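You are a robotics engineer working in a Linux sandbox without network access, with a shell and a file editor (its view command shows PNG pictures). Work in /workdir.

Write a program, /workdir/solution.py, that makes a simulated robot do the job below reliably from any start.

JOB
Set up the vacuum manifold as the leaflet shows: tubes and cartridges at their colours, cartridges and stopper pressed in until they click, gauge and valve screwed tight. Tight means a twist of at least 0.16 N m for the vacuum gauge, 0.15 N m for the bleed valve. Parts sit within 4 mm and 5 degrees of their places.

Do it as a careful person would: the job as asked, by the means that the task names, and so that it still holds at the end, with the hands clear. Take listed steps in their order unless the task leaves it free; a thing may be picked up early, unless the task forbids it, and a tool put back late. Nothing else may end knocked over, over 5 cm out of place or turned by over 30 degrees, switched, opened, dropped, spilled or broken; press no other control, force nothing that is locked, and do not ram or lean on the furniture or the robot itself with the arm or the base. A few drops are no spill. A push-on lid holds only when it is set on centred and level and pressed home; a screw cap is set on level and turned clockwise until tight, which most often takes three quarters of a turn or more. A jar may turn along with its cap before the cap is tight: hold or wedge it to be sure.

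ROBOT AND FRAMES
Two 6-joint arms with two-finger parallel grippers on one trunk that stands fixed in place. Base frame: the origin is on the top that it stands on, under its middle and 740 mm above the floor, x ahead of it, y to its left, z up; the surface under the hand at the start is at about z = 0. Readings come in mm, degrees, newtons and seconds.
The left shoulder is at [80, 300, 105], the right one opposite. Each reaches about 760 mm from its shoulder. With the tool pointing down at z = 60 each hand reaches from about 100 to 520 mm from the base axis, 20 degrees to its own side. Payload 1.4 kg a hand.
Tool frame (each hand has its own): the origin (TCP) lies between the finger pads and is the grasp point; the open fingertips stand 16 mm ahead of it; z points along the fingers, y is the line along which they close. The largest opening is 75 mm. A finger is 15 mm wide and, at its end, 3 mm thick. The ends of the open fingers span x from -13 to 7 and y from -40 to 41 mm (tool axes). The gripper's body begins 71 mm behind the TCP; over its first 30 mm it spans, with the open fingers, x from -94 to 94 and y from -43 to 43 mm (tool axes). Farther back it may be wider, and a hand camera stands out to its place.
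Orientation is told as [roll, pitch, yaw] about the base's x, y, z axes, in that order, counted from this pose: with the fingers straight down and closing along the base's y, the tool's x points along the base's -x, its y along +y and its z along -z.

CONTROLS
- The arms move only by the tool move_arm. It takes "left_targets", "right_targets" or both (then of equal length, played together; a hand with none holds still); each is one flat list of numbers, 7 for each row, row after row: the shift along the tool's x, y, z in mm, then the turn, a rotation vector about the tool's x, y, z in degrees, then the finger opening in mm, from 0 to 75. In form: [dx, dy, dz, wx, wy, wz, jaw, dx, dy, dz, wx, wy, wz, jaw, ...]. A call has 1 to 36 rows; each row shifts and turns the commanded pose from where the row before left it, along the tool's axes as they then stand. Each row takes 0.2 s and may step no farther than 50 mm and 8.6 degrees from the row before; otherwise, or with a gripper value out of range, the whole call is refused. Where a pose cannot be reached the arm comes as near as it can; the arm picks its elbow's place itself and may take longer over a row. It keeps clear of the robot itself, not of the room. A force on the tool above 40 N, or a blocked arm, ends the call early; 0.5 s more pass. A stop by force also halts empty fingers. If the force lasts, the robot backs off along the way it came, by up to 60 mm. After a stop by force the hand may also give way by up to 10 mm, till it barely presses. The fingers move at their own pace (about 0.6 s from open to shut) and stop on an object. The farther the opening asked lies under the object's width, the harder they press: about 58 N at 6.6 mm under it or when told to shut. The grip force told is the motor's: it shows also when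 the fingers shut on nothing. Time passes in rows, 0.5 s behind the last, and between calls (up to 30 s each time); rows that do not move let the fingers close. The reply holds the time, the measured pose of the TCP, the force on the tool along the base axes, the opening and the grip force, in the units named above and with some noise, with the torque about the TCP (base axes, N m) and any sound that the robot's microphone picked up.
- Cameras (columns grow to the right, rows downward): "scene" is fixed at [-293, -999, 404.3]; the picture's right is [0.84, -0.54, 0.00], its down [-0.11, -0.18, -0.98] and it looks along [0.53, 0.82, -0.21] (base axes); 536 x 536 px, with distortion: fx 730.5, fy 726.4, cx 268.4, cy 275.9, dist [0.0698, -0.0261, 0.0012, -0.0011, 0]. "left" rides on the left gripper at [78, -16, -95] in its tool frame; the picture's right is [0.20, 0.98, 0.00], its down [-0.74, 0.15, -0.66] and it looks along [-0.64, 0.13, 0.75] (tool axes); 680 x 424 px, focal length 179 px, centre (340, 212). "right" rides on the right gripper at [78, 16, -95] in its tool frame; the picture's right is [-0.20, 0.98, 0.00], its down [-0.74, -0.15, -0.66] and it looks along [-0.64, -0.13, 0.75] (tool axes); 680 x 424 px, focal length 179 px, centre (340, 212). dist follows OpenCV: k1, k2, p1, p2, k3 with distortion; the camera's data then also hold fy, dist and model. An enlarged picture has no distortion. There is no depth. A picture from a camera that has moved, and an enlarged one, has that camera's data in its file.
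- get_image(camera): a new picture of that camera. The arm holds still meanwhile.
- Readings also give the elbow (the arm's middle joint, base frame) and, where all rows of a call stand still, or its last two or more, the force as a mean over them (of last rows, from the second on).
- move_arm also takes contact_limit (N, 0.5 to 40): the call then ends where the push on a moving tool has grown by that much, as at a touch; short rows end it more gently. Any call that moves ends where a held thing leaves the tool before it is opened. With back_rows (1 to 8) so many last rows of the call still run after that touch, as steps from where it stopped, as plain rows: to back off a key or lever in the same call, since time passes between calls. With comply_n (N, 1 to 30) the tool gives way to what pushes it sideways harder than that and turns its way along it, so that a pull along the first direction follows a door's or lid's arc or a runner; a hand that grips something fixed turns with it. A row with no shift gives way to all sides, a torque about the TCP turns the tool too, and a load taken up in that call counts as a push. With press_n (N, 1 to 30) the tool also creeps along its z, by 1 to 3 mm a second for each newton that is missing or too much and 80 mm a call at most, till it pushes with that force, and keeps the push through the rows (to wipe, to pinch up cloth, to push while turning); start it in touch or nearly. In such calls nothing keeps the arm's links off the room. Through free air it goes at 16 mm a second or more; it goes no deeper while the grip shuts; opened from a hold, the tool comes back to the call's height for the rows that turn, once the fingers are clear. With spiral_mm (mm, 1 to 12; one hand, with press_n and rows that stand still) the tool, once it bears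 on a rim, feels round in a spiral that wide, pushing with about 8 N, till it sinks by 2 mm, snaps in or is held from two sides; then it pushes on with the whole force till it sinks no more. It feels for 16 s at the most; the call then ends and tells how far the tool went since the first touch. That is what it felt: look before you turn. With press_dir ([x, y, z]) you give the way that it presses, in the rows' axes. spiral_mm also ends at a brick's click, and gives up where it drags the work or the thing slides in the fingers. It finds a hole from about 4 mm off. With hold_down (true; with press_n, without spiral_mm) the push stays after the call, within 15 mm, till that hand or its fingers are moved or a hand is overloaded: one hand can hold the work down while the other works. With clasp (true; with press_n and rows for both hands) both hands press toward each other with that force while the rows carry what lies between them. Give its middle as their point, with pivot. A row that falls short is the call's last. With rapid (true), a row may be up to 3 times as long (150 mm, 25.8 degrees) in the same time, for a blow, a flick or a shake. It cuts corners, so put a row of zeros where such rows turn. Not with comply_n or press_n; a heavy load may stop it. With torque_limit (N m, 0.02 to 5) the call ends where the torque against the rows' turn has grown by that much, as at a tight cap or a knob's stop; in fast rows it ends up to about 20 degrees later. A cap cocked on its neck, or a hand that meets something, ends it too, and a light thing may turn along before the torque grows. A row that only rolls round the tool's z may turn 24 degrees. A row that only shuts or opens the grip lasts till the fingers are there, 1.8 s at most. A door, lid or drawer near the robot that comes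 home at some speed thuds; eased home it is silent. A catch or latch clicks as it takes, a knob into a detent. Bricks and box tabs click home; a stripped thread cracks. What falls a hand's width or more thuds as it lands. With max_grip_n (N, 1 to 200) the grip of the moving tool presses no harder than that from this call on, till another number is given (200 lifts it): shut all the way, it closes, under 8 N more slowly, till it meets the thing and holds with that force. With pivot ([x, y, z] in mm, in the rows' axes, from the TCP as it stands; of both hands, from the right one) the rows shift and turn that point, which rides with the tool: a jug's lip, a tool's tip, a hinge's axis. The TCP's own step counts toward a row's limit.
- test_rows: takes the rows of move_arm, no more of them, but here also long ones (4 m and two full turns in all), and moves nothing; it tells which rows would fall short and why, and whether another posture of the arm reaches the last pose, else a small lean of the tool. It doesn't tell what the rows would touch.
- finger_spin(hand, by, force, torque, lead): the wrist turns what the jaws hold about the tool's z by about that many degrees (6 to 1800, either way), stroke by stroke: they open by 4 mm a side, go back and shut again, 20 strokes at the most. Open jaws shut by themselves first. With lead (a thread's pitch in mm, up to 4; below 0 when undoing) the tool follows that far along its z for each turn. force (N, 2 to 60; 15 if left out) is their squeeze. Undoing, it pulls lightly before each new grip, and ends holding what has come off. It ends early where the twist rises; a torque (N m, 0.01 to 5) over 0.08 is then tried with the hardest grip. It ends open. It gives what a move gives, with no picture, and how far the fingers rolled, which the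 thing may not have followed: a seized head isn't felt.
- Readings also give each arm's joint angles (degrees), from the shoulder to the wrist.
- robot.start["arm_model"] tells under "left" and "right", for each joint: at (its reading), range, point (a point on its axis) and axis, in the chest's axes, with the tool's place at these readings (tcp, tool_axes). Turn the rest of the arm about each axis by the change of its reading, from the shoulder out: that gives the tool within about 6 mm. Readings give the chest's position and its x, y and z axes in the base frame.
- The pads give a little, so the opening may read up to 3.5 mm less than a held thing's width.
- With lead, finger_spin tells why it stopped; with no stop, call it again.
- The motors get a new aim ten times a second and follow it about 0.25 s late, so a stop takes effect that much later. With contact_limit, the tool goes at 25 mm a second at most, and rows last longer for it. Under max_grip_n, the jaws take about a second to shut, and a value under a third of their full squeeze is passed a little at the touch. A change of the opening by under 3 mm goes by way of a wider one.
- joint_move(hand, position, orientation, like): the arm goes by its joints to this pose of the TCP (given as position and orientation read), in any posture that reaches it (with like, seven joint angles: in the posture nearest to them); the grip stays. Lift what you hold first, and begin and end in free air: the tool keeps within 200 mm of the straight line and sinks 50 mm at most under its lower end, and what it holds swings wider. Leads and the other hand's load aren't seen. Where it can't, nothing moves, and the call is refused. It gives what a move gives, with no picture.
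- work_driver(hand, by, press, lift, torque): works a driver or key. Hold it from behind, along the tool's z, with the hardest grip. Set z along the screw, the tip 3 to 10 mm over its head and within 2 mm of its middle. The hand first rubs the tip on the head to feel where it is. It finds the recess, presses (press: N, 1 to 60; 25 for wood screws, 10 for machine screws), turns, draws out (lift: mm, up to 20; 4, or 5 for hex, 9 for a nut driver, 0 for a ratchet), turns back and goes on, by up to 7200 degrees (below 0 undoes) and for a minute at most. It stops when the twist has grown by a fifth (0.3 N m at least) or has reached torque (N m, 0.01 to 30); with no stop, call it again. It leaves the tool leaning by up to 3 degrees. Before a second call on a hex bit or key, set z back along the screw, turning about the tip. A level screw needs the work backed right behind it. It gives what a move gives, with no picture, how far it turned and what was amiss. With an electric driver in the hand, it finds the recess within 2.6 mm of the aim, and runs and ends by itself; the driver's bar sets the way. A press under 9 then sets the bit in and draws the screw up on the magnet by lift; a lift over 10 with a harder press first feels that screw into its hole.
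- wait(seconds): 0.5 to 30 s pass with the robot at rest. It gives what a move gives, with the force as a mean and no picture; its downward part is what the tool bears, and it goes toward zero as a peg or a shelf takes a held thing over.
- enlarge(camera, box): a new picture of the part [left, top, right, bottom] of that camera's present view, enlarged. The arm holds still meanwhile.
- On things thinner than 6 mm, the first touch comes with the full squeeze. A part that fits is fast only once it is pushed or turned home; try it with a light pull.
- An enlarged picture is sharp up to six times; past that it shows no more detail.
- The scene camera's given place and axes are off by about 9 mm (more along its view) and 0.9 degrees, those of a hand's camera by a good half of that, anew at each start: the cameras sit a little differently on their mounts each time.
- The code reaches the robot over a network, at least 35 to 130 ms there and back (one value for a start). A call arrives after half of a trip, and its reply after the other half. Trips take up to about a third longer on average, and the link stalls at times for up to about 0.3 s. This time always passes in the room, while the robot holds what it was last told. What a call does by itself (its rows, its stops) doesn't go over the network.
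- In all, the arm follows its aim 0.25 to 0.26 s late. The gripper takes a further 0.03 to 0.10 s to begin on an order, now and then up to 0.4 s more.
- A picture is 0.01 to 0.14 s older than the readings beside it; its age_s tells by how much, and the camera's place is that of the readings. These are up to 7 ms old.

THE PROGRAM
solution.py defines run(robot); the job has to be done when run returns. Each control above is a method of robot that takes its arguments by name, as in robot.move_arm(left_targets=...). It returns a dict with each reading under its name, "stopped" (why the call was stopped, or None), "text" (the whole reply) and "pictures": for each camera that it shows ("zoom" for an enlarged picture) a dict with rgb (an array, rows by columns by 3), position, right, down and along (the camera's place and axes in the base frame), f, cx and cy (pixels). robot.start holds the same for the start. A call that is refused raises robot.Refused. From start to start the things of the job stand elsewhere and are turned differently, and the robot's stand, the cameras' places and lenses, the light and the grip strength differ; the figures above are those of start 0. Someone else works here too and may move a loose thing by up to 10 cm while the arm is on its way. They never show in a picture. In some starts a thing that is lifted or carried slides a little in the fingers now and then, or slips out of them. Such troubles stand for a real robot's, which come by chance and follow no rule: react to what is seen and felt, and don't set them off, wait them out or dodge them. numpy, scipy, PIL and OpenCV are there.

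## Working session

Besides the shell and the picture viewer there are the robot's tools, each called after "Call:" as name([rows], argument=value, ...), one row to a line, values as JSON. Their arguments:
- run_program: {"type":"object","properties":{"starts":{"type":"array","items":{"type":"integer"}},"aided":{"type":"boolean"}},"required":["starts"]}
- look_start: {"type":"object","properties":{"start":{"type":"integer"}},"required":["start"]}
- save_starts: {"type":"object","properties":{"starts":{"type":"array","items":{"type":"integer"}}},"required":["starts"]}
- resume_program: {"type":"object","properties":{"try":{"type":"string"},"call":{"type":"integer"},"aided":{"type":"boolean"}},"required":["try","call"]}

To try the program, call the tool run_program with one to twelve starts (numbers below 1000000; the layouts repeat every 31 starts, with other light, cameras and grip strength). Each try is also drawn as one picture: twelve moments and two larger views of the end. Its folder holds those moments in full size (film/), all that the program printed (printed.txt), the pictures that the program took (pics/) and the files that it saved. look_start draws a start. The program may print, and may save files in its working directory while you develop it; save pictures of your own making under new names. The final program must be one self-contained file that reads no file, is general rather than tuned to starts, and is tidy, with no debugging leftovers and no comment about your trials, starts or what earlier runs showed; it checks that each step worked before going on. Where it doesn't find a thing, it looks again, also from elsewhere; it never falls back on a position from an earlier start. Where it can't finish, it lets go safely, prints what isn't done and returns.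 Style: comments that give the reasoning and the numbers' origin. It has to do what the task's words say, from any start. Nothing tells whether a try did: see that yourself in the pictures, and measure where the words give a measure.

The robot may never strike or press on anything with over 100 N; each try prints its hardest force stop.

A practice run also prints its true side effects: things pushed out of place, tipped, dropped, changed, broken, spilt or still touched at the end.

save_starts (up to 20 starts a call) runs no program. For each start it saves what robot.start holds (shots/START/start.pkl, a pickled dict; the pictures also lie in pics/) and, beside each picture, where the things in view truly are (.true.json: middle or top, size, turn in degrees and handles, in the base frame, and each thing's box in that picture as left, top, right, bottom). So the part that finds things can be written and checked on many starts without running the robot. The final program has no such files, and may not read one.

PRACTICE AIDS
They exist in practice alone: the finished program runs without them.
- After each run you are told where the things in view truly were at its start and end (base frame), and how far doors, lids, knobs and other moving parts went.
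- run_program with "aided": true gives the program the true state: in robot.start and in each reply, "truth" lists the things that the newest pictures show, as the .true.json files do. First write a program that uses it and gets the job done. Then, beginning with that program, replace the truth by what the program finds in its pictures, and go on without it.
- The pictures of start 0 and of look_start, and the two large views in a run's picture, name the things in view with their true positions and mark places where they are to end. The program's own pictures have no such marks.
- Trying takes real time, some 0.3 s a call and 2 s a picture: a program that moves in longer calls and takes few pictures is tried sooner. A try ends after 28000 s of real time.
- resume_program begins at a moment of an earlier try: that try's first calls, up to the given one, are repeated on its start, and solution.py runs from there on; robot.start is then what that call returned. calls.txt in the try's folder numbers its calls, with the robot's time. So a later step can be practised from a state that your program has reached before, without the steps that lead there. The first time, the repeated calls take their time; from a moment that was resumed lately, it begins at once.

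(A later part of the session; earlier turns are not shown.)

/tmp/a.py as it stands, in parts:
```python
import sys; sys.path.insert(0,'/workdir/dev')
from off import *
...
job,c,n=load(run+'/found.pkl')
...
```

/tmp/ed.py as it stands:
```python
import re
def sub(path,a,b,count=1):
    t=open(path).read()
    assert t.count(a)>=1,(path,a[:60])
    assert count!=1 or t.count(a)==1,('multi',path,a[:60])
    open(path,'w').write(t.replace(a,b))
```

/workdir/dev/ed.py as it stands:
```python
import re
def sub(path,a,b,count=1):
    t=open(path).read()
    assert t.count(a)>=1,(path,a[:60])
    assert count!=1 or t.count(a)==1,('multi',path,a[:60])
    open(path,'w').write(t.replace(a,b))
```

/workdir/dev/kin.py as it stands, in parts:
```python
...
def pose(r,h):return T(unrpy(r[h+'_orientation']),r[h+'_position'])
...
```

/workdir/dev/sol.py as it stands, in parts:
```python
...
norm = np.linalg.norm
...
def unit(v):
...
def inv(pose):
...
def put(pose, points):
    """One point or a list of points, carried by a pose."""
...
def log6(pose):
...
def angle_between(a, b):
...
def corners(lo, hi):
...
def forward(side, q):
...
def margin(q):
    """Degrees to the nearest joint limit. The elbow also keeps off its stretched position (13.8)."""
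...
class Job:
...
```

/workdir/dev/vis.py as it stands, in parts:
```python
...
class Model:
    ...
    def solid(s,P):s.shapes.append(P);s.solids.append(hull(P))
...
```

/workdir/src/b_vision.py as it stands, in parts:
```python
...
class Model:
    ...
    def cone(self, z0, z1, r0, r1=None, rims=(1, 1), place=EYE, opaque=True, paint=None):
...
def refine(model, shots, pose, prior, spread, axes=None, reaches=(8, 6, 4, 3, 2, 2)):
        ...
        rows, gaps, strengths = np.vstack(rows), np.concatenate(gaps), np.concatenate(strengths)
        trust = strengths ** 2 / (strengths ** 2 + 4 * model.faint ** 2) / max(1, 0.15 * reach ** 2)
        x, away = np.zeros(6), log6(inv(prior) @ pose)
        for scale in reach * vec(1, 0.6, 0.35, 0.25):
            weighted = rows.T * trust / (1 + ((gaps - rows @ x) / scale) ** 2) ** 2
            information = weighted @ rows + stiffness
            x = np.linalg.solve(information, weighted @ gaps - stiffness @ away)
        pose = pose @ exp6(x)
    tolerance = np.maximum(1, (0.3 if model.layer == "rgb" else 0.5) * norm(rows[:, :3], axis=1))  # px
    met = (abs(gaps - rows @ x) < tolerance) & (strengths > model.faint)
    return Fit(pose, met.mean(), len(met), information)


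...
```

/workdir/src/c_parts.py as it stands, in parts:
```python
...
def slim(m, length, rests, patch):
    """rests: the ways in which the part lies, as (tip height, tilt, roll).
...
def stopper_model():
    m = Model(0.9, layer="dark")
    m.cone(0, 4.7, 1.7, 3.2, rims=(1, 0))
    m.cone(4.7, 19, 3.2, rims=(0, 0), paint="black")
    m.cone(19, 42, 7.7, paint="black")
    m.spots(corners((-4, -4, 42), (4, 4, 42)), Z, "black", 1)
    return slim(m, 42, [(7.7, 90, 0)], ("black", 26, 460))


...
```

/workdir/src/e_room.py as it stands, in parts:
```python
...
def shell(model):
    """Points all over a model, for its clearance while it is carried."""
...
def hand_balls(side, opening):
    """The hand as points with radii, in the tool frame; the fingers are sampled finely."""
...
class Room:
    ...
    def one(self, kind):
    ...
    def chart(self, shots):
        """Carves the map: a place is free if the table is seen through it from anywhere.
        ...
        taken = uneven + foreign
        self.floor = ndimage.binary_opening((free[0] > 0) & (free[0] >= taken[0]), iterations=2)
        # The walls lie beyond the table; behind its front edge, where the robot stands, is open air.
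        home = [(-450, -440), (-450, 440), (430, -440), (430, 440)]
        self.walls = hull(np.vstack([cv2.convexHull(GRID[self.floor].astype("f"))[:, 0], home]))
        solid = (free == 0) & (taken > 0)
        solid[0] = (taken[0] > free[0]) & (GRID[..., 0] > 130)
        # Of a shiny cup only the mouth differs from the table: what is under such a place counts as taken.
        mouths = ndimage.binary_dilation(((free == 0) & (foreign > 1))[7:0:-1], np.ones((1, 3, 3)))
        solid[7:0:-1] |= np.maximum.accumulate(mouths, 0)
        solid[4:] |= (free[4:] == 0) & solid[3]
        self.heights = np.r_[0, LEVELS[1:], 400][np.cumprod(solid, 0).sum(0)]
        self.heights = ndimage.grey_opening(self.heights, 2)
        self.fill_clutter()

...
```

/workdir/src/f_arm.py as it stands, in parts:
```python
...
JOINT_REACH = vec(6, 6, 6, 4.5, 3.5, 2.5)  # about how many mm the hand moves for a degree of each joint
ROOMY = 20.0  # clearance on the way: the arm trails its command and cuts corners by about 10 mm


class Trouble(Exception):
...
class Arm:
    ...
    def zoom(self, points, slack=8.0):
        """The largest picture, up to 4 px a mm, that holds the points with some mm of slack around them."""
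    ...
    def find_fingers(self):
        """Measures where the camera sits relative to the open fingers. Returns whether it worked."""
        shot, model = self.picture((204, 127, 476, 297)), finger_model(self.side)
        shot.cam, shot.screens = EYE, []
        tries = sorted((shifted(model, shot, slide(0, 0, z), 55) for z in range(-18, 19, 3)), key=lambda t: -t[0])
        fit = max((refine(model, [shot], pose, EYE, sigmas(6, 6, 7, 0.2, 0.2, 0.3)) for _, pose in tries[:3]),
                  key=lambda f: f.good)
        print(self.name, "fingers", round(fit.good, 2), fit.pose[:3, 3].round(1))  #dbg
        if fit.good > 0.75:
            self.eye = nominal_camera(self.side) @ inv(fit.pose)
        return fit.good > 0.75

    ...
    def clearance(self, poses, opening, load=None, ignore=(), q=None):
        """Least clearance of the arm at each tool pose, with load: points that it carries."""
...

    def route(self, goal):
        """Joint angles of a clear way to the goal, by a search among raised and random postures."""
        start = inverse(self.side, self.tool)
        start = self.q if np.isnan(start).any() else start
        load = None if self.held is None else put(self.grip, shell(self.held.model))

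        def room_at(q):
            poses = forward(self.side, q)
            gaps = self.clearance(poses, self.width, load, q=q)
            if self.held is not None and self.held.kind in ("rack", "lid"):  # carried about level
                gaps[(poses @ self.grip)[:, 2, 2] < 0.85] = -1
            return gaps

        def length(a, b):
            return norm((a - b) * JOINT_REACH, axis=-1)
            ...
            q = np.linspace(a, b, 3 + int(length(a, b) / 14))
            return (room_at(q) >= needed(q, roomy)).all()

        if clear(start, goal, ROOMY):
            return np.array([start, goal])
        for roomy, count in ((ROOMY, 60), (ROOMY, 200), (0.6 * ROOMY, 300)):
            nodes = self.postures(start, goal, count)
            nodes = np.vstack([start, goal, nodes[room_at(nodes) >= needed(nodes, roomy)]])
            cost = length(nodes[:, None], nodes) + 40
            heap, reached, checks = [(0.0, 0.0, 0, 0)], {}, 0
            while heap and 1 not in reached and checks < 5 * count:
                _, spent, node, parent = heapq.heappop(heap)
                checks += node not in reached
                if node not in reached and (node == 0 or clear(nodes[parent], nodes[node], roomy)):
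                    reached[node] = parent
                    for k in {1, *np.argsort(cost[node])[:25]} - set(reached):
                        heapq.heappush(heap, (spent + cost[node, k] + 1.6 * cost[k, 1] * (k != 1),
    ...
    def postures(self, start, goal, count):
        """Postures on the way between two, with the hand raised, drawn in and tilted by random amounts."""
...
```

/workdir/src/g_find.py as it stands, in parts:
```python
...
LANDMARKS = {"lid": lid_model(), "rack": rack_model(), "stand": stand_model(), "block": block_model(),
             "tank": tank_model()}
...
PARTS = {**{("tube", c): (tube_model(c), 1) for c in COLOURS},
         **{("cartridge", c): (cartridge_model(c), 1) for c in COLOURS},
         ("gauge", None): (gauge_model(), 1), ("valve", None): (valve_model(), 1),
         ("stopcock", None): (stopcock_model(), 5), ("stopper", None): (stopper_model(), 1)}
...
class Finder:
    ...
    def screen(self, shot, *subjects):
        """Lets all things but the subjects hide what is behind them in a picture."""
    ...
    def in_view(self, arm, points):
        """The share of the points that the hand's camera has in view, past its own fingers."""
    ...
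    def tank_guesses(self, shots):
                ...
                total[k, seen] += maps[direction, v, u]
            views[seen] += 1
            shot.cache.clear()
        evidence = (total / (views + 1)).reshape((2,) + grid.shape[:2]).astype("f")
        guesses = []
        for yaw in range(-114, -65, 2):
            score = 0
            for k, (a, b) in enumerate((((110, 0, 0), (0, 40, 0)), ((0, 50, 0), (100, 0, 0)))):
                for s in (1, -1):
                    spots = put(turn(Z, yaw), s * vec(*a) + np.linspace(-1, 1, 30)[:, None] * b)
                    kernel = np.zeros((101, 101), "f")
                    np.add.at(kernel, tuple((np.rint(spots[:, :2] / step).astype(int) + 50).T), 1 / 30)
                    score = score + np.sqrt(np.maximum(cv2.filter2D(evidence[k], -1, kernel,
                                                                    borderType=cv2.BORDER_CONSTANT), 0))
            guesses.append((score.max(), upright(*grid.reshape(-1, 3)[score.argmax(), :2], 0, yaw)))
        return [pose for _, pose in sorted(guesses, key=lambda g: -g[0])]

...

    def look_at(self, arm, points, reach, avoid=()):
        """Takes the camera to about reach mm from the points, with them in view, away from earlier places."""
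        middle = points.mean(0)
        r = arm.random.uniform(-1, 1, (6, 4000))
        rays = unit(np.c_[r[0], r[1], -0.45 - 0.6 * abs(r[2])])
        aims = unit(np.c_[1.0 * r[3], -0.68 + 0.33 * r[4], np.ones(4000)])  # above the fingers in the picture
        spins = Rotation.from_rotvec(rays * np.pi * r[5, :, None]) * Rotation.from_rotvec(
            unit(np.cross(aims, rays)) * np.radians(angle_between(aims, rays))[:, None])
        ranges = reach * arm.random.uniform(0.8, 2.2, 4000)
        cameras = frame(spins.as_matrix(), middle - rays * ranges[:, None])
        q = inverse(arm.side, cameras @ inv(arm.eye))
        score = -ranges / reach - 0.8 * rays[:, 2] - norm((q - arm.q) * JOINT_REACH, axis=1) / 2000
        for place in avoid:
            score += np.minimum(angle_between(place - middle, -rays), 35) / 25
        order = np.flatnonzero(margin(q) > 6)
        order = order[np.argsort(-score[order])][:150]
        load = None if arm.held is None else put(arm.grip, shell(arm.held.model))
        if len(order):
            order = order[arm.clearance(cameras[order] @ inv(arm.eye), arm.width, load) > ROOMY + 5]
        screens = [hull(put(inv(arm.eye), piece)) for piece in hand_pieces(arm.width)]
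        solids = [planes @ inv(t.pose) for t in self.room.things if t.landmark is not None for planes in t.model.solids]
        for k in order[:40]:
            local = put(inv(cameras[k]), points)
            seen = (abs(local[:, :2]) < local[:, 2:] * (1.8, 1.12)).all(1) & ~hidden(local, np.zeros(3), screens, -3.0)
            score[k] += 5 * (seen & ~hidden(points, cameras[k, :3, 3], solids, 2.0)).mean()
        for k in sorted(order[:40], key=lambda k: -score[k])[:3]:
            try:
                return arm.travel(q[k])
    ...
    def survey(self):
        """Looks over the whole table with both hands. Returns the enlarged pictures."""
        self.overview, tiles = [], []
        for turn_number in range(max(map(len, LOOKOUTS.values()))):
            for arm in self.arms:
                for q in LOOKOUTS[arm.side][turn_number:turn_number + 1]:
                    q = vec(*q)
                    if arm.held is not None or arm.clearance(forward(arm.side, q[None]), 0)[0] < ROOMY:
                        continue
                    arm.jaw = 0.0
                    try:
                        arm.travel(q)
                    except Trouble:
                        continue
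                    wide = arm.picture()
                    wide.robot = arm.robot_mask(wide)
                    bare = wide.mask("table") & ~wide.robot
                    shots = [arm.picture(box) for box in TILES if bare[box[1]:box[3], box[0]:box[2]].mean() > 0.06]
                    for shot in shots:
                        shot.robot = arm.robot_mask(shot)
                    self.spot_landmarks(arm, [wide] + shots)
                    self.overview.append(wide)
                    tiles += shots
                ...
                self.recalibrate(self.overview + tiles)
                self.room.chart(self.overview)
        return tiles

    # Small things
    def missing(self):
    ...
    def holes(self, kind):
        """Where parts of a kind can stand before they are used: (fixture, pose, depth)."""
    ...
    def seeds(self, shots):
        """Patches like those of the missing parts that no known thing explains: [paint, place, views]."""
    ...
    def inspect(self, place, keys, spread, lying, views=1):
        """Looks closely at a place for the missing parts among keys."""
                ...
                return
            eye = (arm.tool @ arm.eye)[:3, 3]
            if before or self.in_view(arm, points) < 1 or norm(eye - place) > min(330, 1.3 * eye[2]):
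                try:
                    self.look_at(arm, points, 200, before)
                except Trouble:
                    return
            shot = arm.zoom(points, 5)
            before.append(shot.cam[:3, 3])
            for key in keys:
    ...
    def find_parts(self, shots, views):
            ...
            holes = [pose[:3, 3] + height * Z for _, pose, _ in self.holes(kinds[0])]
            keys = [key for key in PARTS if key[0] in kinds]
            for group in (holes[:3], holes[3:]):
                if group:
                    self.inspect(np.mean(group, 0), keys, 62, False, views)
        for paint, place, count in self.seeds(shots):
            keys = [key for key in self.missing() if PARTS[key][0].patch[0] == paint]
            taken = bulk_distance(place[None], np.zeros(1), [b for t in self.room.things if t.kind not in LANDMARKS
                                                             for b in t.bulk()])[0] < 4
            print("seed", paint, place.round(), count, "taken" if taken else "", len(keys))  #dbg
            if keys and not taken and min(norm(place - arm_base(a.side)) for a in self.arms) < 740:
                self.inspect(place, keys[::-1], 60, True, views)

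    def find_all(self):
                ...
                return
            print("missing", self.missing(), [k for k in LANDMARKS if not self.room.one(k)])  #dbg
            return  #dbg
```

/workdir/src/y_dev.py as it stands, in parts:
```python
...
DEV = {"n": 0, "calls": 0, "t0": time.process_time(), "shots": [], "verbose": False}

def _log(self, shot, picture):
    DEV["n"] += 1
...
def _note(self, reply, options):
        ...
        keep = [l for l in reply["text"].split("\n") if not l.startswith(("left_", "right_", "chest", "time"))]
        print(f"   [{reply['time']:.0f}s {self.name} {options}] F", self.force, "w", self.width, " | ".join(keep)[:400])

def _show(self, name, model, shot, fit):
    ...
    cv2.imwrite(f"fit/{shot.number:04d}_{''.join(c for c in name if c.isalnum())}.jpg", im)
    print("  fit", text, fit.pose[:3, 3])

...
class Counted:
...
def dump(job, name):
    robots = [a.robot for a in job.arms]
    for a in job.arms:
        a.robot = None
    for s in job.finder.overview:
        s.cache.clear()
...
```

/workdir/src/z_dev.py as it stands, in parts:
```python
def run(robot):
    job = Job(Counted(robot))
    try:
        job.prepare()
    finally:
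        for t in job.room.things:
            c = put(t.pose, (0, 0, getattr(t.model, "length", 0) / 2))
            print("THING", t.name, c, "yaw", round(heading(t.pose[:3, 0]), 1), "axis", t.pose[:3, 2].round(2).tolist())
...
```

View /tmp/m.png

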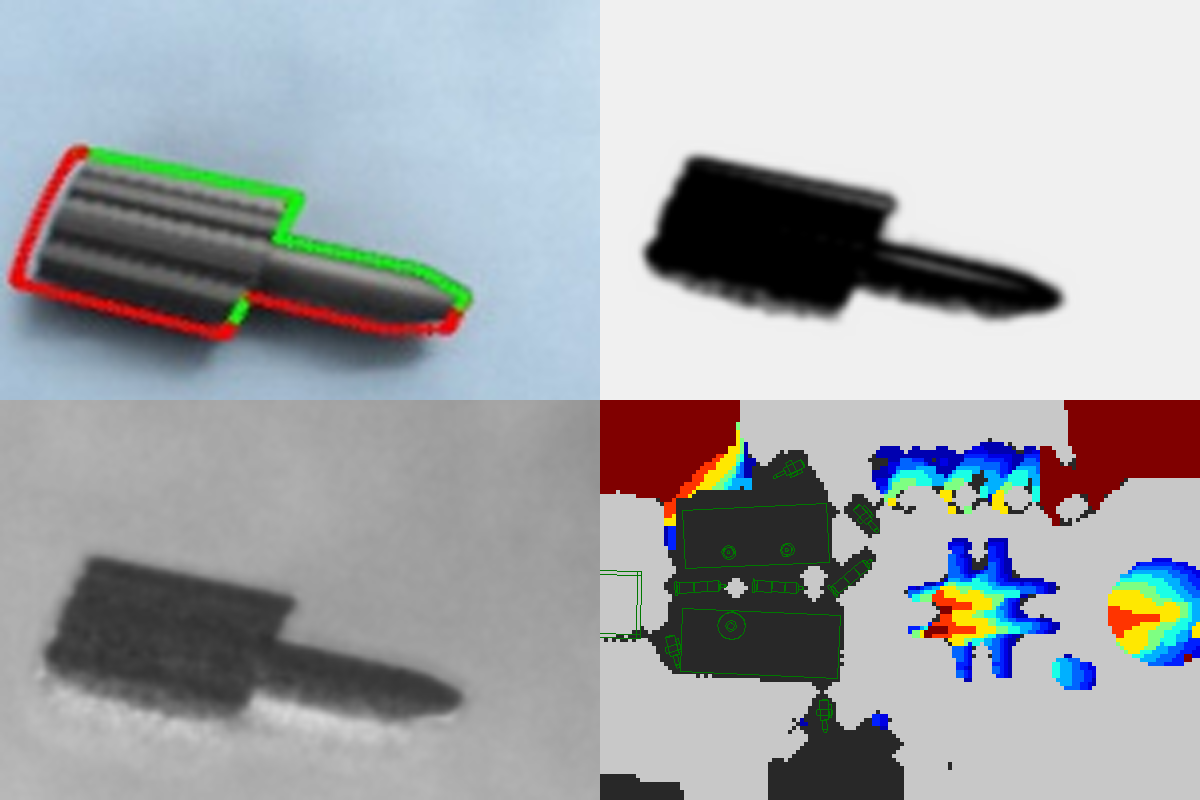

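```bash
cd /workdir; cat > /tmp/e1.py <<'EOF'
import sys; sys.path.insert(0,'/workdir/dev')
from ed import sub
E='/workdir/src/e_room.py'
sub(E,'''        mouths = ndimage.binary_dilation(((free == 0) & (foreign > 1))[7:0:-1], np.ones((1, 3, 3)))
        solid[7:0:-1] |= np.maximum.accumulate(mouths, 0)
''','''        mouths = ndimage.binary_opening(((free + uneven == 0) & (foreign > 1))[6], np.ones((3, 3)))
        solid[:7] |= ndimage.binary_dilation(mouths, iterations=2) & ndimage.binary_dilation(solid[0], iterations=4)
''')
C='/workdir/src/c_parts.py'
sub(C,'m.cone(19, 42, 7.7, paint="black")','m.cone(19, 40, 7.4, paint="black")')
sub(C,'corners((-4, -4, 42), (4, 4, 42))','corners((-4, -4, 40), (4, 4, 40))')
sub(C,'slim(m, 42, [(7.7, 90, 0)]','slim(m, 40, [(7.4, 90, 0)]')
B='/workdir/src/b_vision.py'
sub(B,'(0.3 if model.layer == "rgb" else 0.5)','(0.3 if model.layer == "rgb" else 0.6)')
EOF
python3 /tmp/e1.py && python3 dev/build.py && sed -i 's/h=cv2.imread.*/h=cv2.imread("\/tmp\/h.png")[...,::-1]/; s/^mont.*/mont([cut(a),cut((s.layer("dark")*2).astype("u1"))],"\/tmp\/m.png",2)/' /tmp/a.py && python3 /tmp/a.py
```

```text
  fit 166 ('stopper', None) g0.69 n144 p0.87 [ 117.6 -352.2    6.3]
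```

View /tmp/h.png

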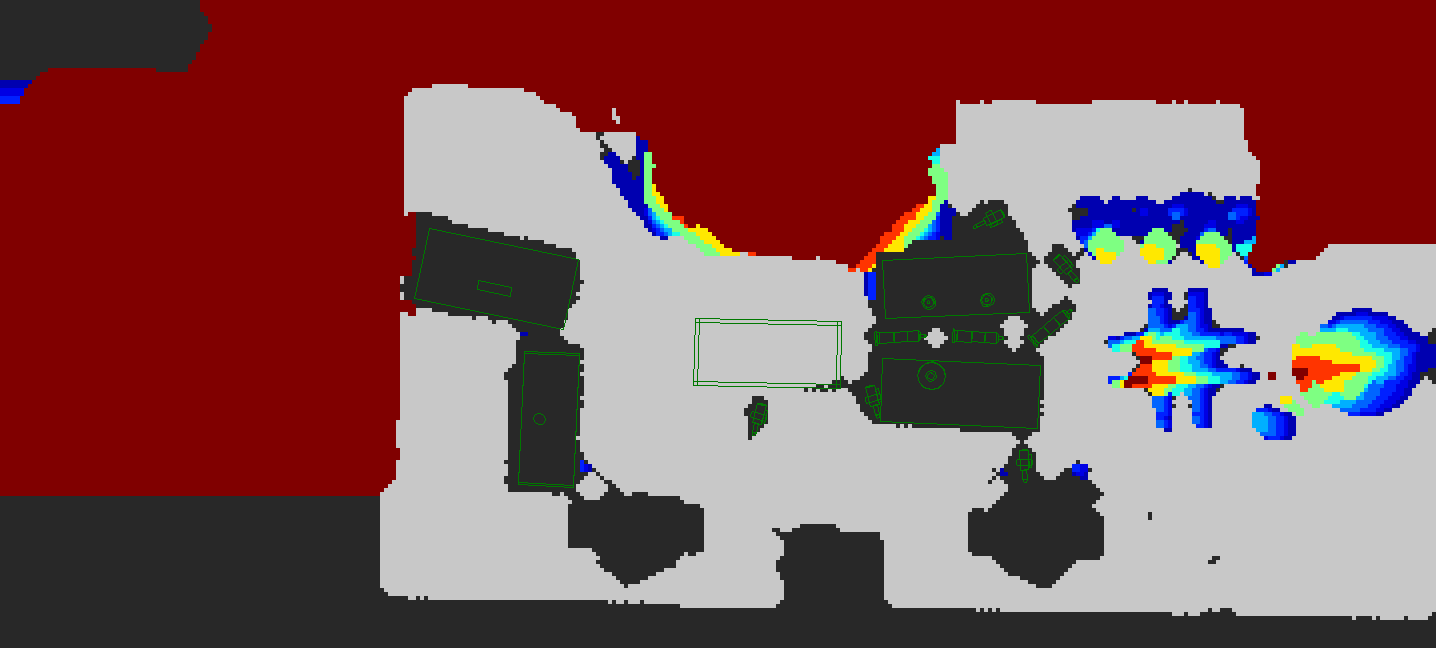

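```bash
cd /workdir; cat > /tmp/e1.py <<'EOF'
import sys; sys.path.insert(0,'/workdir/dev')
from ed import sub
E='/workdir/src/e_room.py'
sub(E,'''        mouths = ndimage.binary_opening(((free + uneven == 0) & (foreign > 1))[6], np.ones((3, 3)))
        solid[:7] |= ndimage.binary_dilation(mouths, iterations=2) & ndimage.binary_dilation(solid[0], iterations=4)
''','''        patches = ndimage.label(ndimage.binary_opening(((free + uneven == 0) & (foreign > 1))[6], np.ones((3, 3))))[0]
        mouths = (np.bincount(patches.ravel()) < 90)[patches]
        solid[:7] |= ndimage.binary_dilation(mouths, iterations=2) & ndimage.binary_dilation(solid[0], iterations=4)
''')
F='/workdir/src/f_arm.py'
sub(F,'''ROOMY = 20.0  # clearance on the way: the arm trails its command and cuts corners by about 10 mm
''','''ROOMY = 20.0  # clearance on the way: the arm trails its command and cuts corners by about 10 mm
OVERHEAD = 112.0  # a loose thing may be where it was not seen; the tallest, a tube in its stand, has 104 mm
''')
sub(F,'''    def route(self, goal):''','''    def lowest(self, poses, load=None):
        """Height of the lowest point of the hand and its load."""
        points, radii = hand_balls(self.side, self.width)
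        low = (put(poses, points)[..., 2] - radii).min(-1)
        return low if load is None else np.minimum(low, put(poses, load)[..., 2].min(-1))

    @property
    def load(self):
        return None if self.held is None else put(self.grip, shell(self.held.model))

    def route(self, goal):''')
t=open(F).read()
a=t.index('        load = None if self.held is None else put(self.grip, shell(self.held.model))\n\n        def room_at');b=t.index('            cost = length(nodes[:, None]')
t=t[:a]+'''        load = self.load

        def length(a, b):
            return norm((a - b) * JOINT_REACH, axis=-1)

        def room_at(q):
            poses = forward(self.side, q)
            gaps = self.clearance(poses, self.width, load, q=q)
            if self.held is not None and self.held.kind in ("rack", "lid"):  # carried about level
                gaps[(poses @ self.grip)[:, 2, 2] < 0.85] = -1
            return np.c_[gaps, self.lowest(poses, load)]

        ends = room_at(np.array([start, goal])) - (1.5, 12)

        def free(q, roomy):
            """Near the ends of the way there may be as little room as at the ends themselves."""
            near = [end + np.outer(length(q, at), (0.12, 0.25)) for end, at in zip(ends, (start, goal))]
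            return (room_at(q) >= np.minimum(np.minimum(*near), (roomy, OVERHEAD * roomy / ROOMY))).all(1)

        def clear(a, b, roomy):
            return free(np.linspace(a, b, 3 + int(length(a, b) / 14)), roomy).all()

        if clear(start, goal, ROOMY):
            return np.array([start, goal])
        for roomy, count in ((ROOMY, 60), (ROOMY, 200), (0.6 * ROOMY, 300)):
            nodes = self.postures(start, goal, count)
            nodes = np.vstack([start, goal, nodes[free(nodes, roomy)]])
'''+t[b:]
open(F,'w').write(t)
G='/workdir/src/g_find.py'
sub(G,'''    def look_at(self, arm, points, reach, avoid=()):
        """Takes the camera to about reach mm from the points, with them in view, away from earlier places."""''',
'''    def look_at(self, arm, points, reach, avoid=(), along=-Z):
        """Takes the camera to about reach mm from the points, with them in view, away from earlier places."""''')
sub(G,'-ranges / reach - 0.8 * rays[:, 2] - norm','-ranges / reach - angle_between(rays, along) / 35 - norm')
sub(G,'''        order = np.flatnonzero(margin(q) > 6)
        order = order[np.argsort(-score[order])][:150]
        load = None if arm.held is None else put(arm.grip, shell(arm.held.model))
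        if len(order):
            order = order[arm.clearance(cameras[order] @ inv(arm.eye), arm.width, load) > ROOMY + 5]
''','''        tools, order = cameras @ inv(arm.eye), np.flatnonzero(margin(q) > 6)
        order = order[arm.lowest(tools[order], arm.load) > OVERHEAD + 12]
        order = order[np.argsort(-score[order])][:150]
        if len(order):
            order = order[arm.clearance(tools[order], arm.width, arm.load) > ROOMY + 5]
''')
sub(G,'''            eye = (arm.tool @ arm.eye)[:3, 3]
            if before or self.in_view(arm, points) < 1 or norm(eye - place) > min(330, 1.3 * eye[2]):
                try:
                    self.look_at(arm, points, 200, before)
                except Trouble:
                    return
            shot = arm.zoom(points, 5)
''','''            # The bands of standing parts show from the front, not from above.
            ray, along = place - (arm.tool @ arm.eye)[:3, 3], -Z if lying else unit(X - Z)
            if before or self.in_view(arm, points) < 1 or norm(ray) > 340 or angle_between(ray, along) > 30:
                try:
                    self.look_at(arm, points, 220, before, along)
                except Trouble:
                    return
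            shot = self.screen(arm.zoom(points, 5))
''')
sub(G,'''            keys = [key for key in PARTS if key[0] in kinds]
            for group in (holes[:3], holes[3:]):
                if group:
                    self.inspect(np.mean(group, 0), keys, 62, False, views)
''','''            if holes:
                self.inspect(np.mean(holes, 0), [key for key in PARTS if key[0] in kinds], 100, False,
                             views + (kinds[0] == "tube"))
''')
sub(G,'''        for paint, place, count in self.seeds(shots):
''','''        self.room.chart(self.overview)
        for paint, place, count in self.seeds(shots):
''')
sub(G,'''            print("seed", paint, place.round(), count, "taken" if taken else "", len(keys))  #dbg
''','')
sub(G,'''                self.inspect(place, keys[::-1], 60, True, views)''','''                print("seed", paint, place.round(), count)  #dbg
                self.inspect(place, keys[::-1], 60, True, views)''')
sub(G,'''            print("missing", self.missing(), [k for k in LANDMARKS if not self.room.one(k)])  #dbg
            return  #dbg
''','''            print("missing", self.missing(), [k for k in LANDMARKS if not self.room.one(k)])  #dbg
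            if views == 1 and DEV.get("once"): return  #dbg
''')
sub('/workdir/src/z_dev.py','    job = Job(Counted(robot))\n','    job = Job(Counted(robot))\n    DEV["once"] = True\n')
sub('/workdir/src/z_dev.py','''        for t in job.room.things:
''','''        for t in job.room.things[:0]:
''')
sub('/workdir/src/z_dev.py','''        for s in (1, -1):
''','''        for s in ():
''')
sub('/workdir/src/z_dev.py','''        for a in job.arms:
            print("TIP", log6(a.tip)[:3], np.degrees(log6(a.tip)[3:]))
''','')
sub('/workdir/src/y_dev.py','''    print("  fit", text, fit.pose[:3, 3])''','''    say("  fit", text, fit.pose[:3, 3])''')
sub('/workdir/src/y_dev.py','''def _log(self''','''def say(*a):
    with open("say.txt", "a") as f:
        print(f"[{DEV['calls']}]", *a, file=f)


def _log(self''')
sub(G,'print("seed"','say("seed"')
sub(F,'print(self.name, "fingers"','say(self.name, "fingers"')
sub('/workdir/src/y_dev.py','''        print(f"   [{reply['time']:.0f}s''','''        say(f"   [{reply['time']:.0f}s''')
EOF
python3 /tmp/e1.py && python3 dev/build.py run && python3 /tmp/a.py
```

```text
(no output)
```

Call:
run_program(starts=[10,0,9,15])

```text
start 10: the program ran to its end; ended at 181 s after 129 calls; force stops 0; side effects: none; picture: runs/013_start10/film.png
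truly, at the start (base frame, mm): collection rack middle [222.0, 436.0, 53.0], turned -1.0 degrees; manifold lid middle [431.0, 519.0, 22.0], turned 79.0 degrees; red collection tube middle [458.0, -169.0, 54.0], turned -86.0 degrees; stopcock middle [255.0, -50.0, 6.0], turned 106.0 degrees; yellow collection tube middle [464.0, -257.0, 54.0], turned -86.0 degrees; stopcock middle [461.0, -334.0, 6.0], turned 132.0 degrees; green collection tube middle [452.0, -81.0, 54.0], turned -86.0 degrees; stopcock middle [166.0, -280.0, 6.0], turned 93.0 degrees; blue collection tube middle [461.0, -213.0, 54.0], turned -86.0 degrees; stopcock middle [227.0, 122.0, 6.0], turned 76.0 degrees; purple collection tube middle [455.0, -125.0, 54.0], turned -86.0 degrees; stopcock middle [534.0, -214.0, 6.0], turned 27.0 degrees; red cartridge middle [413.0, -216.0, 42.0], turned 94.0 degrees; yellow cartridge middle [356.0, -85.0, 9.0], turned -176.0 degrees; green cartridge middle [379.0, -314.0, 9.0], turned -139.0 degrees; blue cartridge middle [407.0, -128.0, 42.0], turned 94.0 degrees
truly, at the end (base frame, mm): collection rack middle [222.0, 436.0, 53.0], turned -1.0 degrees; manifold lid middle [431.0, 519.0, 22.0], turned 79.0 degrees; red collection tube middle [458.0, -169.0, 54.0], turned -86.0 degrees; stopcock middle [255.0, -50.0, 6.0], turned 106.0 degrees; yellow collection tube middle [464.0, -257.0, 54.0], turned -86.0 degrees; stopcock middle [461.0, -334.0, 6.0], turned 132.0 degrees; green collection tube middle [452.0, -81.0, 54.0], turned -86.0 degrees; stopcock middle [166.0, -280.0, 6.0], turned 93.0 degrees; blue collection tube middle [461.0, -213.0, 54.0], turned -86.0 degrees; stopcock middle [227.0, 122.0, 6.0], turned 76.0 degrees; purple collection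 tube middle [455.0, -125.0, 54.0], turned -86.0 degrees; stopcock middle [534.0, -214.0, 6.0], turned 27.0 degrees; red cartridge middle [413.0, -216.0, 42.0], turned 94.0 degrees; yellow cartridge middle [356.0, -85.0, 9.0], turned -176.0 degrees; green cartridge middle [379.0, -314.0, 9.0], turned -139.0 degrees; blue cartridge middle [407.0, -128.0, 42.0], turned 94.0 degrees
ERR [1.9 1.6 2.7 3.3 2.7 1.5 3.1 2.7 2.1 3.1 1.4 1.1 2.3 3.3 1.6 2.8 3.6 3.5 1.8]
CHECKPOINT found call 129 cpu 22

start 0: the program ran to its end; ended at 199 s after 148 calls; force stops 0; side effects: none; picture: runs/013_start0/film.png
truly, at the start (base frame, mm): collection rack middle [262.0, 383.0, 53.0], turned 164.0 degrees; manifold lid middle [505.0, 549.0, 22.0], turned -128.0 degrees; red collection tube middle [465.0, -123.0, 54.0], turned -88.0 degrees; stopcock middle [482.0, 124.0, 6.0], turned 168.0 degrees; yellow collection tube middle [467.0, -211.0, 54.0], turned -88.0 degrees; green collection tube middle [462.0, -35.0, 54.0], turned -88.0 degrees; stopcock middle [546.0, -252.0, 6.0], turned -108.0 degrees; blue collection tube middle [466.0, -167.0, 54.0], turned -88.0 degrees; stopcock middle [139.0, 120.0, 6.0], turned -85.0 degrees; purple collection tube middle [463.0, -79.0, 54.0], turned -88.0 degrees; stopcock middle [277.0, -309.0, 6.0], turned -55.0 degrees; red cartridge middle [418.0, -169.0, 42.0], turned 92.0 degrees; yellow cartridge middle [484.0, 32.0, 9.0], turned -110.0 degrees; green cartridge middle [369.0, -304.0, 9.0], turned -113.0 degrees; blue cartridge middle [415.0, -81.0, 42.0], turned 92.0 degrees; purple cartridge middle [417.0, -125.0, 42.0], turned 92.0 degrees
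truly, at the end (base frame, mm): collection rack middle [262.0, 383.0, 53.0], turned 164.0 degrees; manifold lid middle [505.0, 549.0, 22.0], turned -128.0 degrees; red collection tube middle [465.0, -123.0, 54.0], turned -88.0 degrees; stopcock middle [482.0, 124.0, 6.0], turned 168.0 degrees; yellow collection tube middle [467.0, -211.0, 54.0], turned -88.0 degrees; green collection tube middle [462.0, -35.0, 54.0], turned -88.0 degrees; stopcock middle [546.0, -252.0, 6.0], turned -108.0 degrees; blue collection tube middle [466.0, -167.0, 54.0], turned -88.0 degrees; stopcock middle [139.0, 120.0, 6.0], turned -85.0 degrees; purple collection tube middle [463.0, -79.0, 54.0], turned -88.0 degrees; stopcock middle [277.0, -309.0, 6.0], turned -55.0 degrees; red cartridge middle [418.0, -169.0, 42.0], turned 92.0 degrees; yellow cartridge middle [484.0, 32.0, 9.0], turned -110.0 degrees; green cartridge middle [369.0, -304.0, 9.0], turned -113.0 degrees; blue cartridge middle [415.0, -81.0, 42.0], turned 92.0 degrees; purple cartridge middle [417.0, -125.0, 42.0], turned 92.0 degrees
missing [('valve', None)] ['tank']
ERR [2.9 1.7 2.8 2.5 2.  2.9 2.2 1.3 1.5 1.5 1.4 2.3 5.  2.5 2.4 1.3 1.5 1.  3.8 2.  2.  2.4 2.7 2.5 0.6 3.7 2.  3.3 2.5 4. ]
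CHECKPOINT found call 148 cpu 25

start 9: the program ran to its end; ended at 191 s after 145 calls; force stops 0; side effects: none; picture: runs/013_start9/film.png
truly, at the start (base frame, mm): collection rack middle [210.0, 521.0, 53.0], turned -90.0 degrees; manifold lid middle [478.0, 547.0, 22.0], turned -167.0 degrees; red collection tube middle [494.0, -68.0, 54.0], turned -94.0 degrees; stopcock middle [209.0, 344.0, 6.0], turned 81.0 degrees; yellow collection tube middle [488.0, -156.0, 54.0], turned -94.0 degrees; stopcock middle [461.0, 176.0, 6.0], turned 134.0 degrees; green collection tube middle [501.0, 19.0, 54.0], turned -94.0 degrees; stopcock middle [111.0, -189.0, 6.0], turned -151.0 degrees; blue collection tube middle [491.0, -112.0, 54.0], turned -94.0 degrees; stopcock middle [176.0, 24.0, 6.0], turned -121.0 degrees; purple collection tube middle [497.0, -25.0, 54.0], turned -94.0 degrees; stopcock middle [448.0, 123.0, 6.0], turned -135.0 degrees; red cartridge middle [443.0, -109.0, 42.0], turned 86.0 degrees; yellow cartridge middle [420.0, 23.0, 9.0], turned -3.0 degrees; green cartridge middle [366.0, -239.0, 9.0], turned 39.0 degrees; blue cartridge middle [450.0, -21.0, 42.0], turned 86.0 degrees
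truly, at the end (base frame, mm): collection rack middle [210.0, 521.0, 53.0], turned -90.0 degrees; manifold lid middle [478.0, 547.0, 22.0], turned -167.0 degrees; red collection tube middle [494.0, -68.0, 54.0], turned -94.0 degrees; stopcock middle [209.0, 344.0, 6.0], turned 81.0 degrees; yellow collection tube middle [488.0, -156.0, 54.0], turned -94.0 degrees; stopcock middle [461.0, 176.0, 6.0], turned 134.0 degrees; green collection tube middle [501.0, 19.0, 54.0], turned -94.0 degrees; stopcock middle [111.0, -189.0, 6.0], turned -151.0 degrees; blue collection tube middle [491.0, -112.0, 54.0], turned -94.0 degrees; stopcock middle [176.0, 24.0, 6.0], turned -121.0 degrees; purple collection tube middle [497.0, -25.0, 54.0], turned -94.0 degrees; stopcock middle [448.0, 123.0, 6.0], turned -135.0 degrees; red cartridge middle [443.0, -109.0, 42.0], turned 86.0 degrees; yellow cartridge middle [420.0, 23.0, 9.0], turned -3.0 degrees; green cartridge middle [366.0, -239.0, 9.0], turned 39.0 degrees; blue cartridge middle [450.0, -21.0, 42.0], turned 86.0 degrees
missing [('cartridge', 'yellow')] []
ERR [ 2.7  2.2  3.1  2.7  3.1  2.7  2.   2.2  1.4  1.4  5.1  3.   2.9 14.1 10.7  9.8  4.2  1.6  1.7  4.   1.9  3.6  3.3  2.6  2.3  1.9  2.4]
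CHECKPOINT found call 145 cpu 23

start 15: the program ran to its end; ended at 234 s after 142 calls; force stops 0; side effects: none; picture: runs/013_start15/film.png
truly, at the start (base frame, mm): collection rack middle [103.0, 644.0, 53.0], turned -42.0 degrees; manifold lid middle [383.0, 911.0, 22.0], turned -16.0 degrees; red collection tube middle [399.0, 282.0, 54.0], turned -90.0 degrees; stopcock middle [177.0, 409.0, 6.0], turned 110.0 degrees; yellow collection tube middle [399.0, 194.0, 54.0], turned -90.0 degrees; stopcock middle [219.0, 97.0, 6.0], turned -17.0 degrees; green collection tube middle [400.0, 370.0, 54.0], turned -90.0 degrees; stopcock middle [563.0, 272.0, 6.0], turned 167.0 degrees; blue collection tube middle [399.0, 238.0, 54.0], turned -90.0 degrees; stopcock middle [1.0, 465.0, 6.0], turned -133.0 degrees; purple collection tube middle [400.0, 326.0, 54.0], turned -90.0 degrees; stopcock middle [138.0, 309.0, 6.0], turned -164.0 degrees; red cartridge middle [313.0, 220.0, 9.0], turned 6.0 degrees; yellow cartridge middle [314.0, 375.0, 9.0], turned 152.0 degrees; green cartridge middle [323.0, 112.0, 9.0], turned -73.0 degrees; blue cartridge middle [285.0, 354.0, 9.0], turned -2.0 degrees
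truly, at the end (base frame, mm): collection rack middle [103.0, 644.0, 53.0], turned -42.0 degrees; manifold lid middle [383.0, 911.0, 22.0], turned -16.0 degrees; red collection tube middle [399.0, 282.0, 54.0], turned -90.0 degrees; stopcock middle [177.0, 409.0, 6.0], turned 110.0 degrees; yellow collection tube middle [399.0, 194.0, 54.0], turned -90.0 degrees; stopcock middle [219.0, 97.0, 6.0], turned -17.0 degrees; green collection tube middle [400.0, 370.0, 54.0], turned -90.0 degrees; stopcock middle [563.0, 272.0, 6.0], turned 167.0 degrees; blue collection tube middle [399.0, 238.0, 54.0], turned -90.0 degrees; stopcock middle [1.0, 465.0, 6.0], turned -133.0 degrees; purple collection tube middle [400.0, 326.0, 54.0], turned -90.0 degrees; stopcock middle [138.0, 309.0, 6.0], turned -164.0 degrees; red cartridge middle [313.0, 220.0, 9.0], turned 6.0 degrees; yellow cartridge middle [314.0, 375.0, 9.0], turned 152.0 degrees; green cartridge middle [323.0, 112.0, 9.0], turned -73.0 degrees; blue cartridge middle [285.0, 354.0, 9.0], turned -2.0 degrees
missing [] ['tank']
ERR [2.7 2.5 1.  5.2 1.6 1.2 0.9 1.6 1.9 1.1 1.6 2.2 1.4 2.  1.5 2.9 2.6 3.2 1.9 1.6 8.5 2.1 2.1]
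CHECKPOINT found call 142 cpu 29
```

```bash
cd /workdir; for s in 0 9 15; do echo == $s; grep -v "tube\|lid\|rack" runs/013_start$s/say.txt | cut -c1-120 | head -70; done
```

```text
== 0
[2] left fingers 0.95 [-2.1  2.8  2.3]
[4] right fingers 0.94 [-2.2  6.6  7.2]
[10]   fit 7 stand g0.82 n629 p0.00 [ 430.1 -115.3  -15.1]
[11]   fit 8 block g0.94 n379 p0.00 [ 272.8 -120.1   -1.2]
[17]   fit 13 stand g0.84 n462 p0.00 [ 427.6 -128.2  -19.1]
[18]   fit 14 block g0.98 n332 p0.00 [ 279.  -122.6    1.7]
[38]   fit 31 stand g0.79 n478 p0.00 [ 448.2 -122.     1.5]
[45]   fit 37 stand g0.87 n629 p0.00 [ 431.1 -121.7  -15.3]
[51]   fit 42 stand g0.90 n629 p0.00 [ 444.6 -125.     2.2]
[52]   fit 43 block g0.96 n454 p0.00 [ 282.1 -120.6    1. ]
[59]   fit 49 stand g0.86 n362 p0.00 [ 448.1 -129.7   -0.3]
[67]   fit 56 stand g0.83 n523 p0.00 [ 448.9 -119.4    1.8]
[68]   fit 57 block g0.83 n247 p0.00 [ 286.5 -118.4    1.2]
[85]   fit 70 stand g0.78 n629 p0.00 [ 449.5 -121.1    4.7]
[86]   fit 71 block g0.98 n378 p0.00 [ 286.1 -119.3    0.9]
[97]   fit 79 stand g0.80 n629 p0.00 [ 448.1 -120.6    0.7]
[98]   fit 80 block g0.90 n311 p0.00 [ 285.8 -119.1    1.5]
[101]   fit 82 stand g0.84 n629 p0.00 [ 449.5 -119.8    0.2]
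[102]   fit 83 block g0.88 n224 p0.00 [ 286.2 -118.7   -0.4]
[107]   fit 87 stand g0.85 n629 p0.00 [ 448.7 -119.8    1.2]
[107]   fit 78 tank g0.45 n1253 p0.00 [332.  162.7  -1.8]
[107]   fit 81 tank g0.45 n1253 p0.00 [332.  162.7  -1.8]
[107]   fit 84 tank g0.45 n1253 p0.00 [332.  162.7  -1.8]
[116]   fit 88 tank g0.26 n1264 p0.00 [518.4 193.9   0.2]
[116]   fit 90 tank g0.26 n1264 p0.00 [518.4 193.9   0.2]
[116]   fit 92 tank g0.26 n1264 p0.00 [518.4 193.9   0.2]
[123]   fit 97 stand g0.83 n629 p0.00 [ 447.6 -121.7    0.5]
[123]   fit 94 tank g0.28 n1247 p0.00 [511.9 141.3   0. ]
[123]   fit 95 tank g0.28 n1247 p0.00 [511.9 141.3   0. ]
[123]   fit 96 tank g0.28 n1247 p0.00 [511.9 141.3   0. ]
[127]   fit 99 ('cartridge', 'red') g0.80 n233 p1.00 [ 434.5 -164.2    6.1]
[127]   fit 99 ('cartridge', 'blue') g0.74 n232 p1.00 [432.  -76.1   5.3]
[127]   fit 99 ('cartridge', 'purple') g0.75 n229 p1.00 [ 433.  -120.     5.7]
[129]   fit 100 ('gauge', None) g0.62 n326 p1.00 [314.1 -77.7  14.3]
[129]   fit 100 ('valve', None) g0.12 n154 p0.27 [ 311.1 -160.1   15.1]
[129] seed white [486. 131.  10.] 9
[131]   fit 101 ('stopcock', None) g0.94 n219 p0.98 [482.7 103.5   5.5]
[131] seed yellow [473.  41.  10.] 9
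[133]   fit 102 ('valve', None) g0.18 n239 p0.27 [482.   77.8  12.8]
[133]   fit 102 ('cartridge', 'yellow') g0.81 n312 p1.00 [527.4  24.2   7.1]
[133] seed white [140. 116.  10.] 8
[135]   fit 103 ('stopcock', None) g0.87 n213 p0.93 [169.1 121.4   6.1]
[135] seed white [ 171. -146.   10.] 7
[137]   fit 104 ('stopcock', None) g0.92 n216 p0.91 [ 202.3 -145.9    7.5]
[137] seed yellow [ 365. -177.   10.] 7
[139]   fit 105 ('valve', None) g0.49 n220 p0.89 [ 337.9 -165.3   13.7]
[139] seed white [ 284. -311.   10.] 6
[141]   fit 106 ('stopcock', None) g0.94 n206 p0.98 [ 311.7 -294.5    6.5]
[141] seed white [ 390. -308.   10.] 5
[143]   fit 107 ('stopcock', None) g0.45 n215 p0.59 [ 419.9 -316.3    6.9]
[143] seed black [ 194. -258.   10.] 5
[145]   fit 108 ('stopper', None) g0.60 n140 p0.90 [ 183.4 -238.4    7. ]
[145] seed green [ 362. -295.   10.] 5
[146]   fit 109 ('cartridge', 'green') g0.92 n321 p1.00 [ 414.  -319.4    6.6]
[146] seed white [ 550. -247.   10.] 4
[148]   fit 110 ('stopcock', None) g0.90 n221 p0.87 [ 583.2 -259.5    6.4]
== 9
[2] left fingers 0.94 [3.7 1.9 3.5]
[4] right fingers 0.98 [ 4.8 -0.2 -1.5]
[9]   fit 6 stand g0.82 n629 p0.00 [452.4 -71.  -25. ]
[10]   fit 7 block g0.96 n379 p0.00 [282.9 -74.2   0.6]
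[16]   fit 12 stand g0.85 n546 p0.00 [459.8 -65.8 -14. ]
[17]   fit 13 block g0.99 n329 p0.00 [283.9 -72.2   1.4]
[37]   fit 30 stand g0.86 n528 p0.00 [484.5 -62.9   1.6]
[44]   fit 36 stand g0.91 n629 p0.00 [474.3 -76.3  -6.1]
[50]   fit 41 stand g0.86 n629 p0.00 [480.3 -69.6   0.3]
[51]   fit 42 block g0.87 n373 p0.00 [286.  -74.1   0.1]
[57]   fit 47 stand g0.87 n426 p0.00 [484.  -77.3  -0.3]
[64]   fit 53 stand g0.84 n617 p0.00 [480.3 -68.7   1.2]
[65]   fit 54 block g0.94 n349 p0.00 [288.8 -70.5   2.1]
[83]   fit 68 stand g0.85 n629 p0.00 [483.3 -71.8   2.4]
[84]   fit 69 block g0.97 n378 p0.00 [289.  -72.4   0.3]
[93]   fit 76 block g0.87 n294 p0.00 [290.  -69.2  -3.4]
[97]   fit 79 stand g0.79 n629 p0.00 [480.  -68.4  -1.3]
[100]   fit 81 stand g0.79 n397 p0.00 [482.3 -69.8   0.1]
[101]   fit 82 block g0.88 n360 p0.00 [288.6 -70.8   0.4]
[104]   fit 84 stand g0.83 n392 p0.00 [480.6 -69.2  -0.2]
[105]   fit 85 block g0.71 n380 p0.00 [286.5 -72.9  -2.6]
[105]   fit 77 tank g0.51 n1222 p0.00 [338.7 210.1  -1.9]
[105]   fit 80 tank g0.51 n1222 p0.00 [338.7 210.1  -1.9]
[105]   fit 83 tank g0.51 n1222 p0.00 [338.7 210.1  -1.9]
[111]   fit 88 ('cartridge', 'red') g0.84 n226 p1.00 [ 459. -115.    4.]
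[111]   fit 88 ('cartridge', 'blue') g0.85 n226 p1.00 [466.2 -28.1   4. ]
[113]   fit 89 ('gauge', None) g0.30 n332 p1.00 [ 315.6 -110.9   14.7]
[113]   fit 89 ('valve', None) g0.82 n146 p0.97 [ 316.  -119.    14.3]
[113] seed white [475. 176.  10.] 10
[115]   fit 90 ('stopcock', None) g0.86 n234 p1.00 [455.8 158.1   4.9]
[115] seed white [429.  34.  10.] 9
[117]   fit 91 ('stopcock', None) g0.33 n176 p0.77 [433.2  51.4   6.6]
[117] seed white [455. 122.  10.] 9
[118]   fit 92 ('stopcock', None) g0.97 n236 p1.00 [477.2 103.6   4.8]
[118] seed white [183.  24.  10.] 9
[120]   fit 93 ('stopcock', None) g0.79 n209 p0.89 [207.8  10.4   6.5]
[120] seed green [ 389. -258.   10.] 8
[122]   fit 94 ('cartridge', 'green') g0.79 n318 p0.80 [ 357.2 -211.9    7.4]
[122] seed black [  94. -110.   10.] 7
[124]   fit 95 ('stopper', None) g0.64 n166 p0.90 [  75.7 -130.     7.8]
[124] seed white [348. -48.  10.] 7
[126] seed yellow [430.   2.  10.] 7
[128]   fit 97 ('cartridge', 'yellow') g0.51 n305 p0.60 [434.7  59.6   7.5]
[128] seed white [ 118. -184.   10.] 5
[130]   fit 98 ('stopcock', None) g0.91 n208 p0.93 [ 132.6 -215.4    6. ]
[130] seed white [226. 341.  10.] 5
[132]   fit 99 ('stopcock', None) g0.95 n199 p0.98 [197.2 346.1   6.4]
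[132] seed purple [349. -16.  10.] 3
[134]   fit 100 ('cartridge', 'purple') g0.78 n268 p0.85 [345.9 -77.8   6.7]
[134] seed black [ 554. -479.   10.] 3
[136] seed black [ 553. -381.   10.] 3
[138] seed black [ 559. -411.   10.] 3
[139] seed black [152. -24.  10.] 3
[141]   fit 104 ('gauge', None) g0.76 n355 p1.00 [154.  -25.2  52.5]
[141] seed yellow [143.   1.  10.] 1
[143] seed yellow [147. -57.  10.] 1
== 15
[2] left fingers 0.96 [ 1.4  2.2 -3.8]
[4] right fingers 0.92 [ 0.3 -1.2  0.3]
[10]   fit 7 block g0.69 n386 p0.00 [209.7 233.8   3.2]
[38]   fit 29 stand g0.91 n629 p0.00 [389.  276.1  -2.5]
[39]   fit 30 block g0.87 n462 p0.00 [234.6 284.7  -0.5]
[45]   fit 34 stand g0.88 n588 p0.00 [359.1 272.9  -7.7]
[46]   fit 35 block g0.97 n316 p0.00 [224.4 279.2   0.8]
[73]   fit 55 stand g0.84 n629 p0.00 [375.3 280.7   0.7]
[74]   fit 56 block g0.96 n372 p0.00 [226.4 279.1   0.9]
[81]   fit 61 stand g0.87 n494 p0.00 [374.2 280.9   1.1]
[82]   fit 62 block g0.91 n377 p0.00 [226.2 279.8   0.9]
[86]   fit 65 stand g0.84 n589 p0.00 [374.4 279.1   1.6]
[86]   fit 57 tank g0.49 n1257 p0.00 [277.1 557.3  -1. ]
[86]   fit 59 tank g0.49 n1257 p0.00 [277.1 557.3  -1. ]
[86]   fit 63 tank g0.49 n1257 p0.00 [277.1 557.3  -1. ]
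[90]   fit 68 stand g0.88 n546 p0.00 [374.3 280.8   1.2]
[91]   fit 69 block g0.95 n426 p0.00 [226.1 279.4   1.1]
[95]   fit 66 tank g0.49 n1258 p0.00 [529.5 451.3   0. ]
[95]   fit 70 tank g0.49 n1258 p0.00 [529.5 451.3   0. ]
[95]   fit 71 tank g0.49 n1258 p0.00 [529.5 451.3   0. ]
[98]   fit 73 stand g0.94 n526 p0.00 [374.7 280.5   1.7]
[104]   fit 77 stand g0.83 n391 p0.00 [373.8 281.    1.5]
[104]   fit 72 tank g0.49 n1272 p0.00 [526.2 499.4  -0. ]
[104]   fit 74 tank g0.49 n1272 p0.00 [526.2 499.4  -0. ]
[104]   fit 76 tank g0.49 n1272 p0.00 [526.2 499.4  -0. ]
[110]   fit 80 ('cartridge', 'purple') g0.85 n191 p1.00 [348.6 280.7   3.9]
[112]   fit 81 ('gauge', None) g0.63 n297 p1.00 [248.5 324.5  12.9]
[112]   fit 81 ('valve', None) g0.90 n135 p0.96 [248.1 235.   14.1]
[112] seed white [212.  87.  10.] 9
[114]   fit 82 ('stopcock', None) g0.85 n224 p1.00 [222.5 120.    5.6]
[114] seed red [311. 197.  10.] 8
[116]   fit 83 ('cartridge', 'red') g0.88 n314 p1.00 [307.2 256.    6.2]
[116] seed white [558. 269.  10.] 6
[118]   fit 84 ('stopcock', None) g0.86 n207 p0.98 [555.7 245.3   4.4]
[118] seed green [301. 102.  10.] 6
[120]   fit 85 ('cartridge', 'green') g0.76 n314 p0.98 [355.7 120.1   6.7]
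[120] seed black [196. 144.  10.] 5
[121]   fit 86 ('stopper', None) g0.97 n40 p0.33 [244.1 166.4   7.6]
[121] seed white [173. 407.  10.] 4
[123]   fit 87 ('stopcock', None) g0.98 n214 p0.89 [152.8 401.5   6.1]
[123] seed white [307. 363.  10.] 4
[124]   fit 88 ('stopcock', None) g0.44 n211 p0.62 [291.5 341.8   6.6]
[124] seed white [285. 341.  10.] 4
[125]   fit 89 ('stopcock', None) g0.40 n139 p0.86 [275.7 314.6   6.8]
[125] seed yellow [325. 393.  10.] 4
[126]   fit 90 ('cartridge', 'yellow') g0.93 n294 p1.00 [293.  342.1   6.7]
[126] seed white [136. 310.  10.] 3
[128]   fit 91 ('stopcock', None) g0.93 n216 p0.93 [143.1 285.3   5.7]
[128] seed blue [286. 374.  10.] 2
[130]   fit 92 ('cartridge', 'blue') g0.75 n302 p0.85 [283.  314.9   6.9]
[130] seed white [  10. -511.   10.] 2
[132] seed white [ -6. 469.  10.] 2
[134]   fit 94 ('stopcock', None) g0.91 n232 p0.84 [ 20.9 449.1   6.7]
[134] seed black [683. 323.  10.] 1
[137] seed black [ 463. -252.   10.] 1
[140] seed black [466.  -5.  10.] 1
[142]   fit 97 ('stopper', None) g0.67 n140 p0.77 [416.9   2.4   7.4]
```

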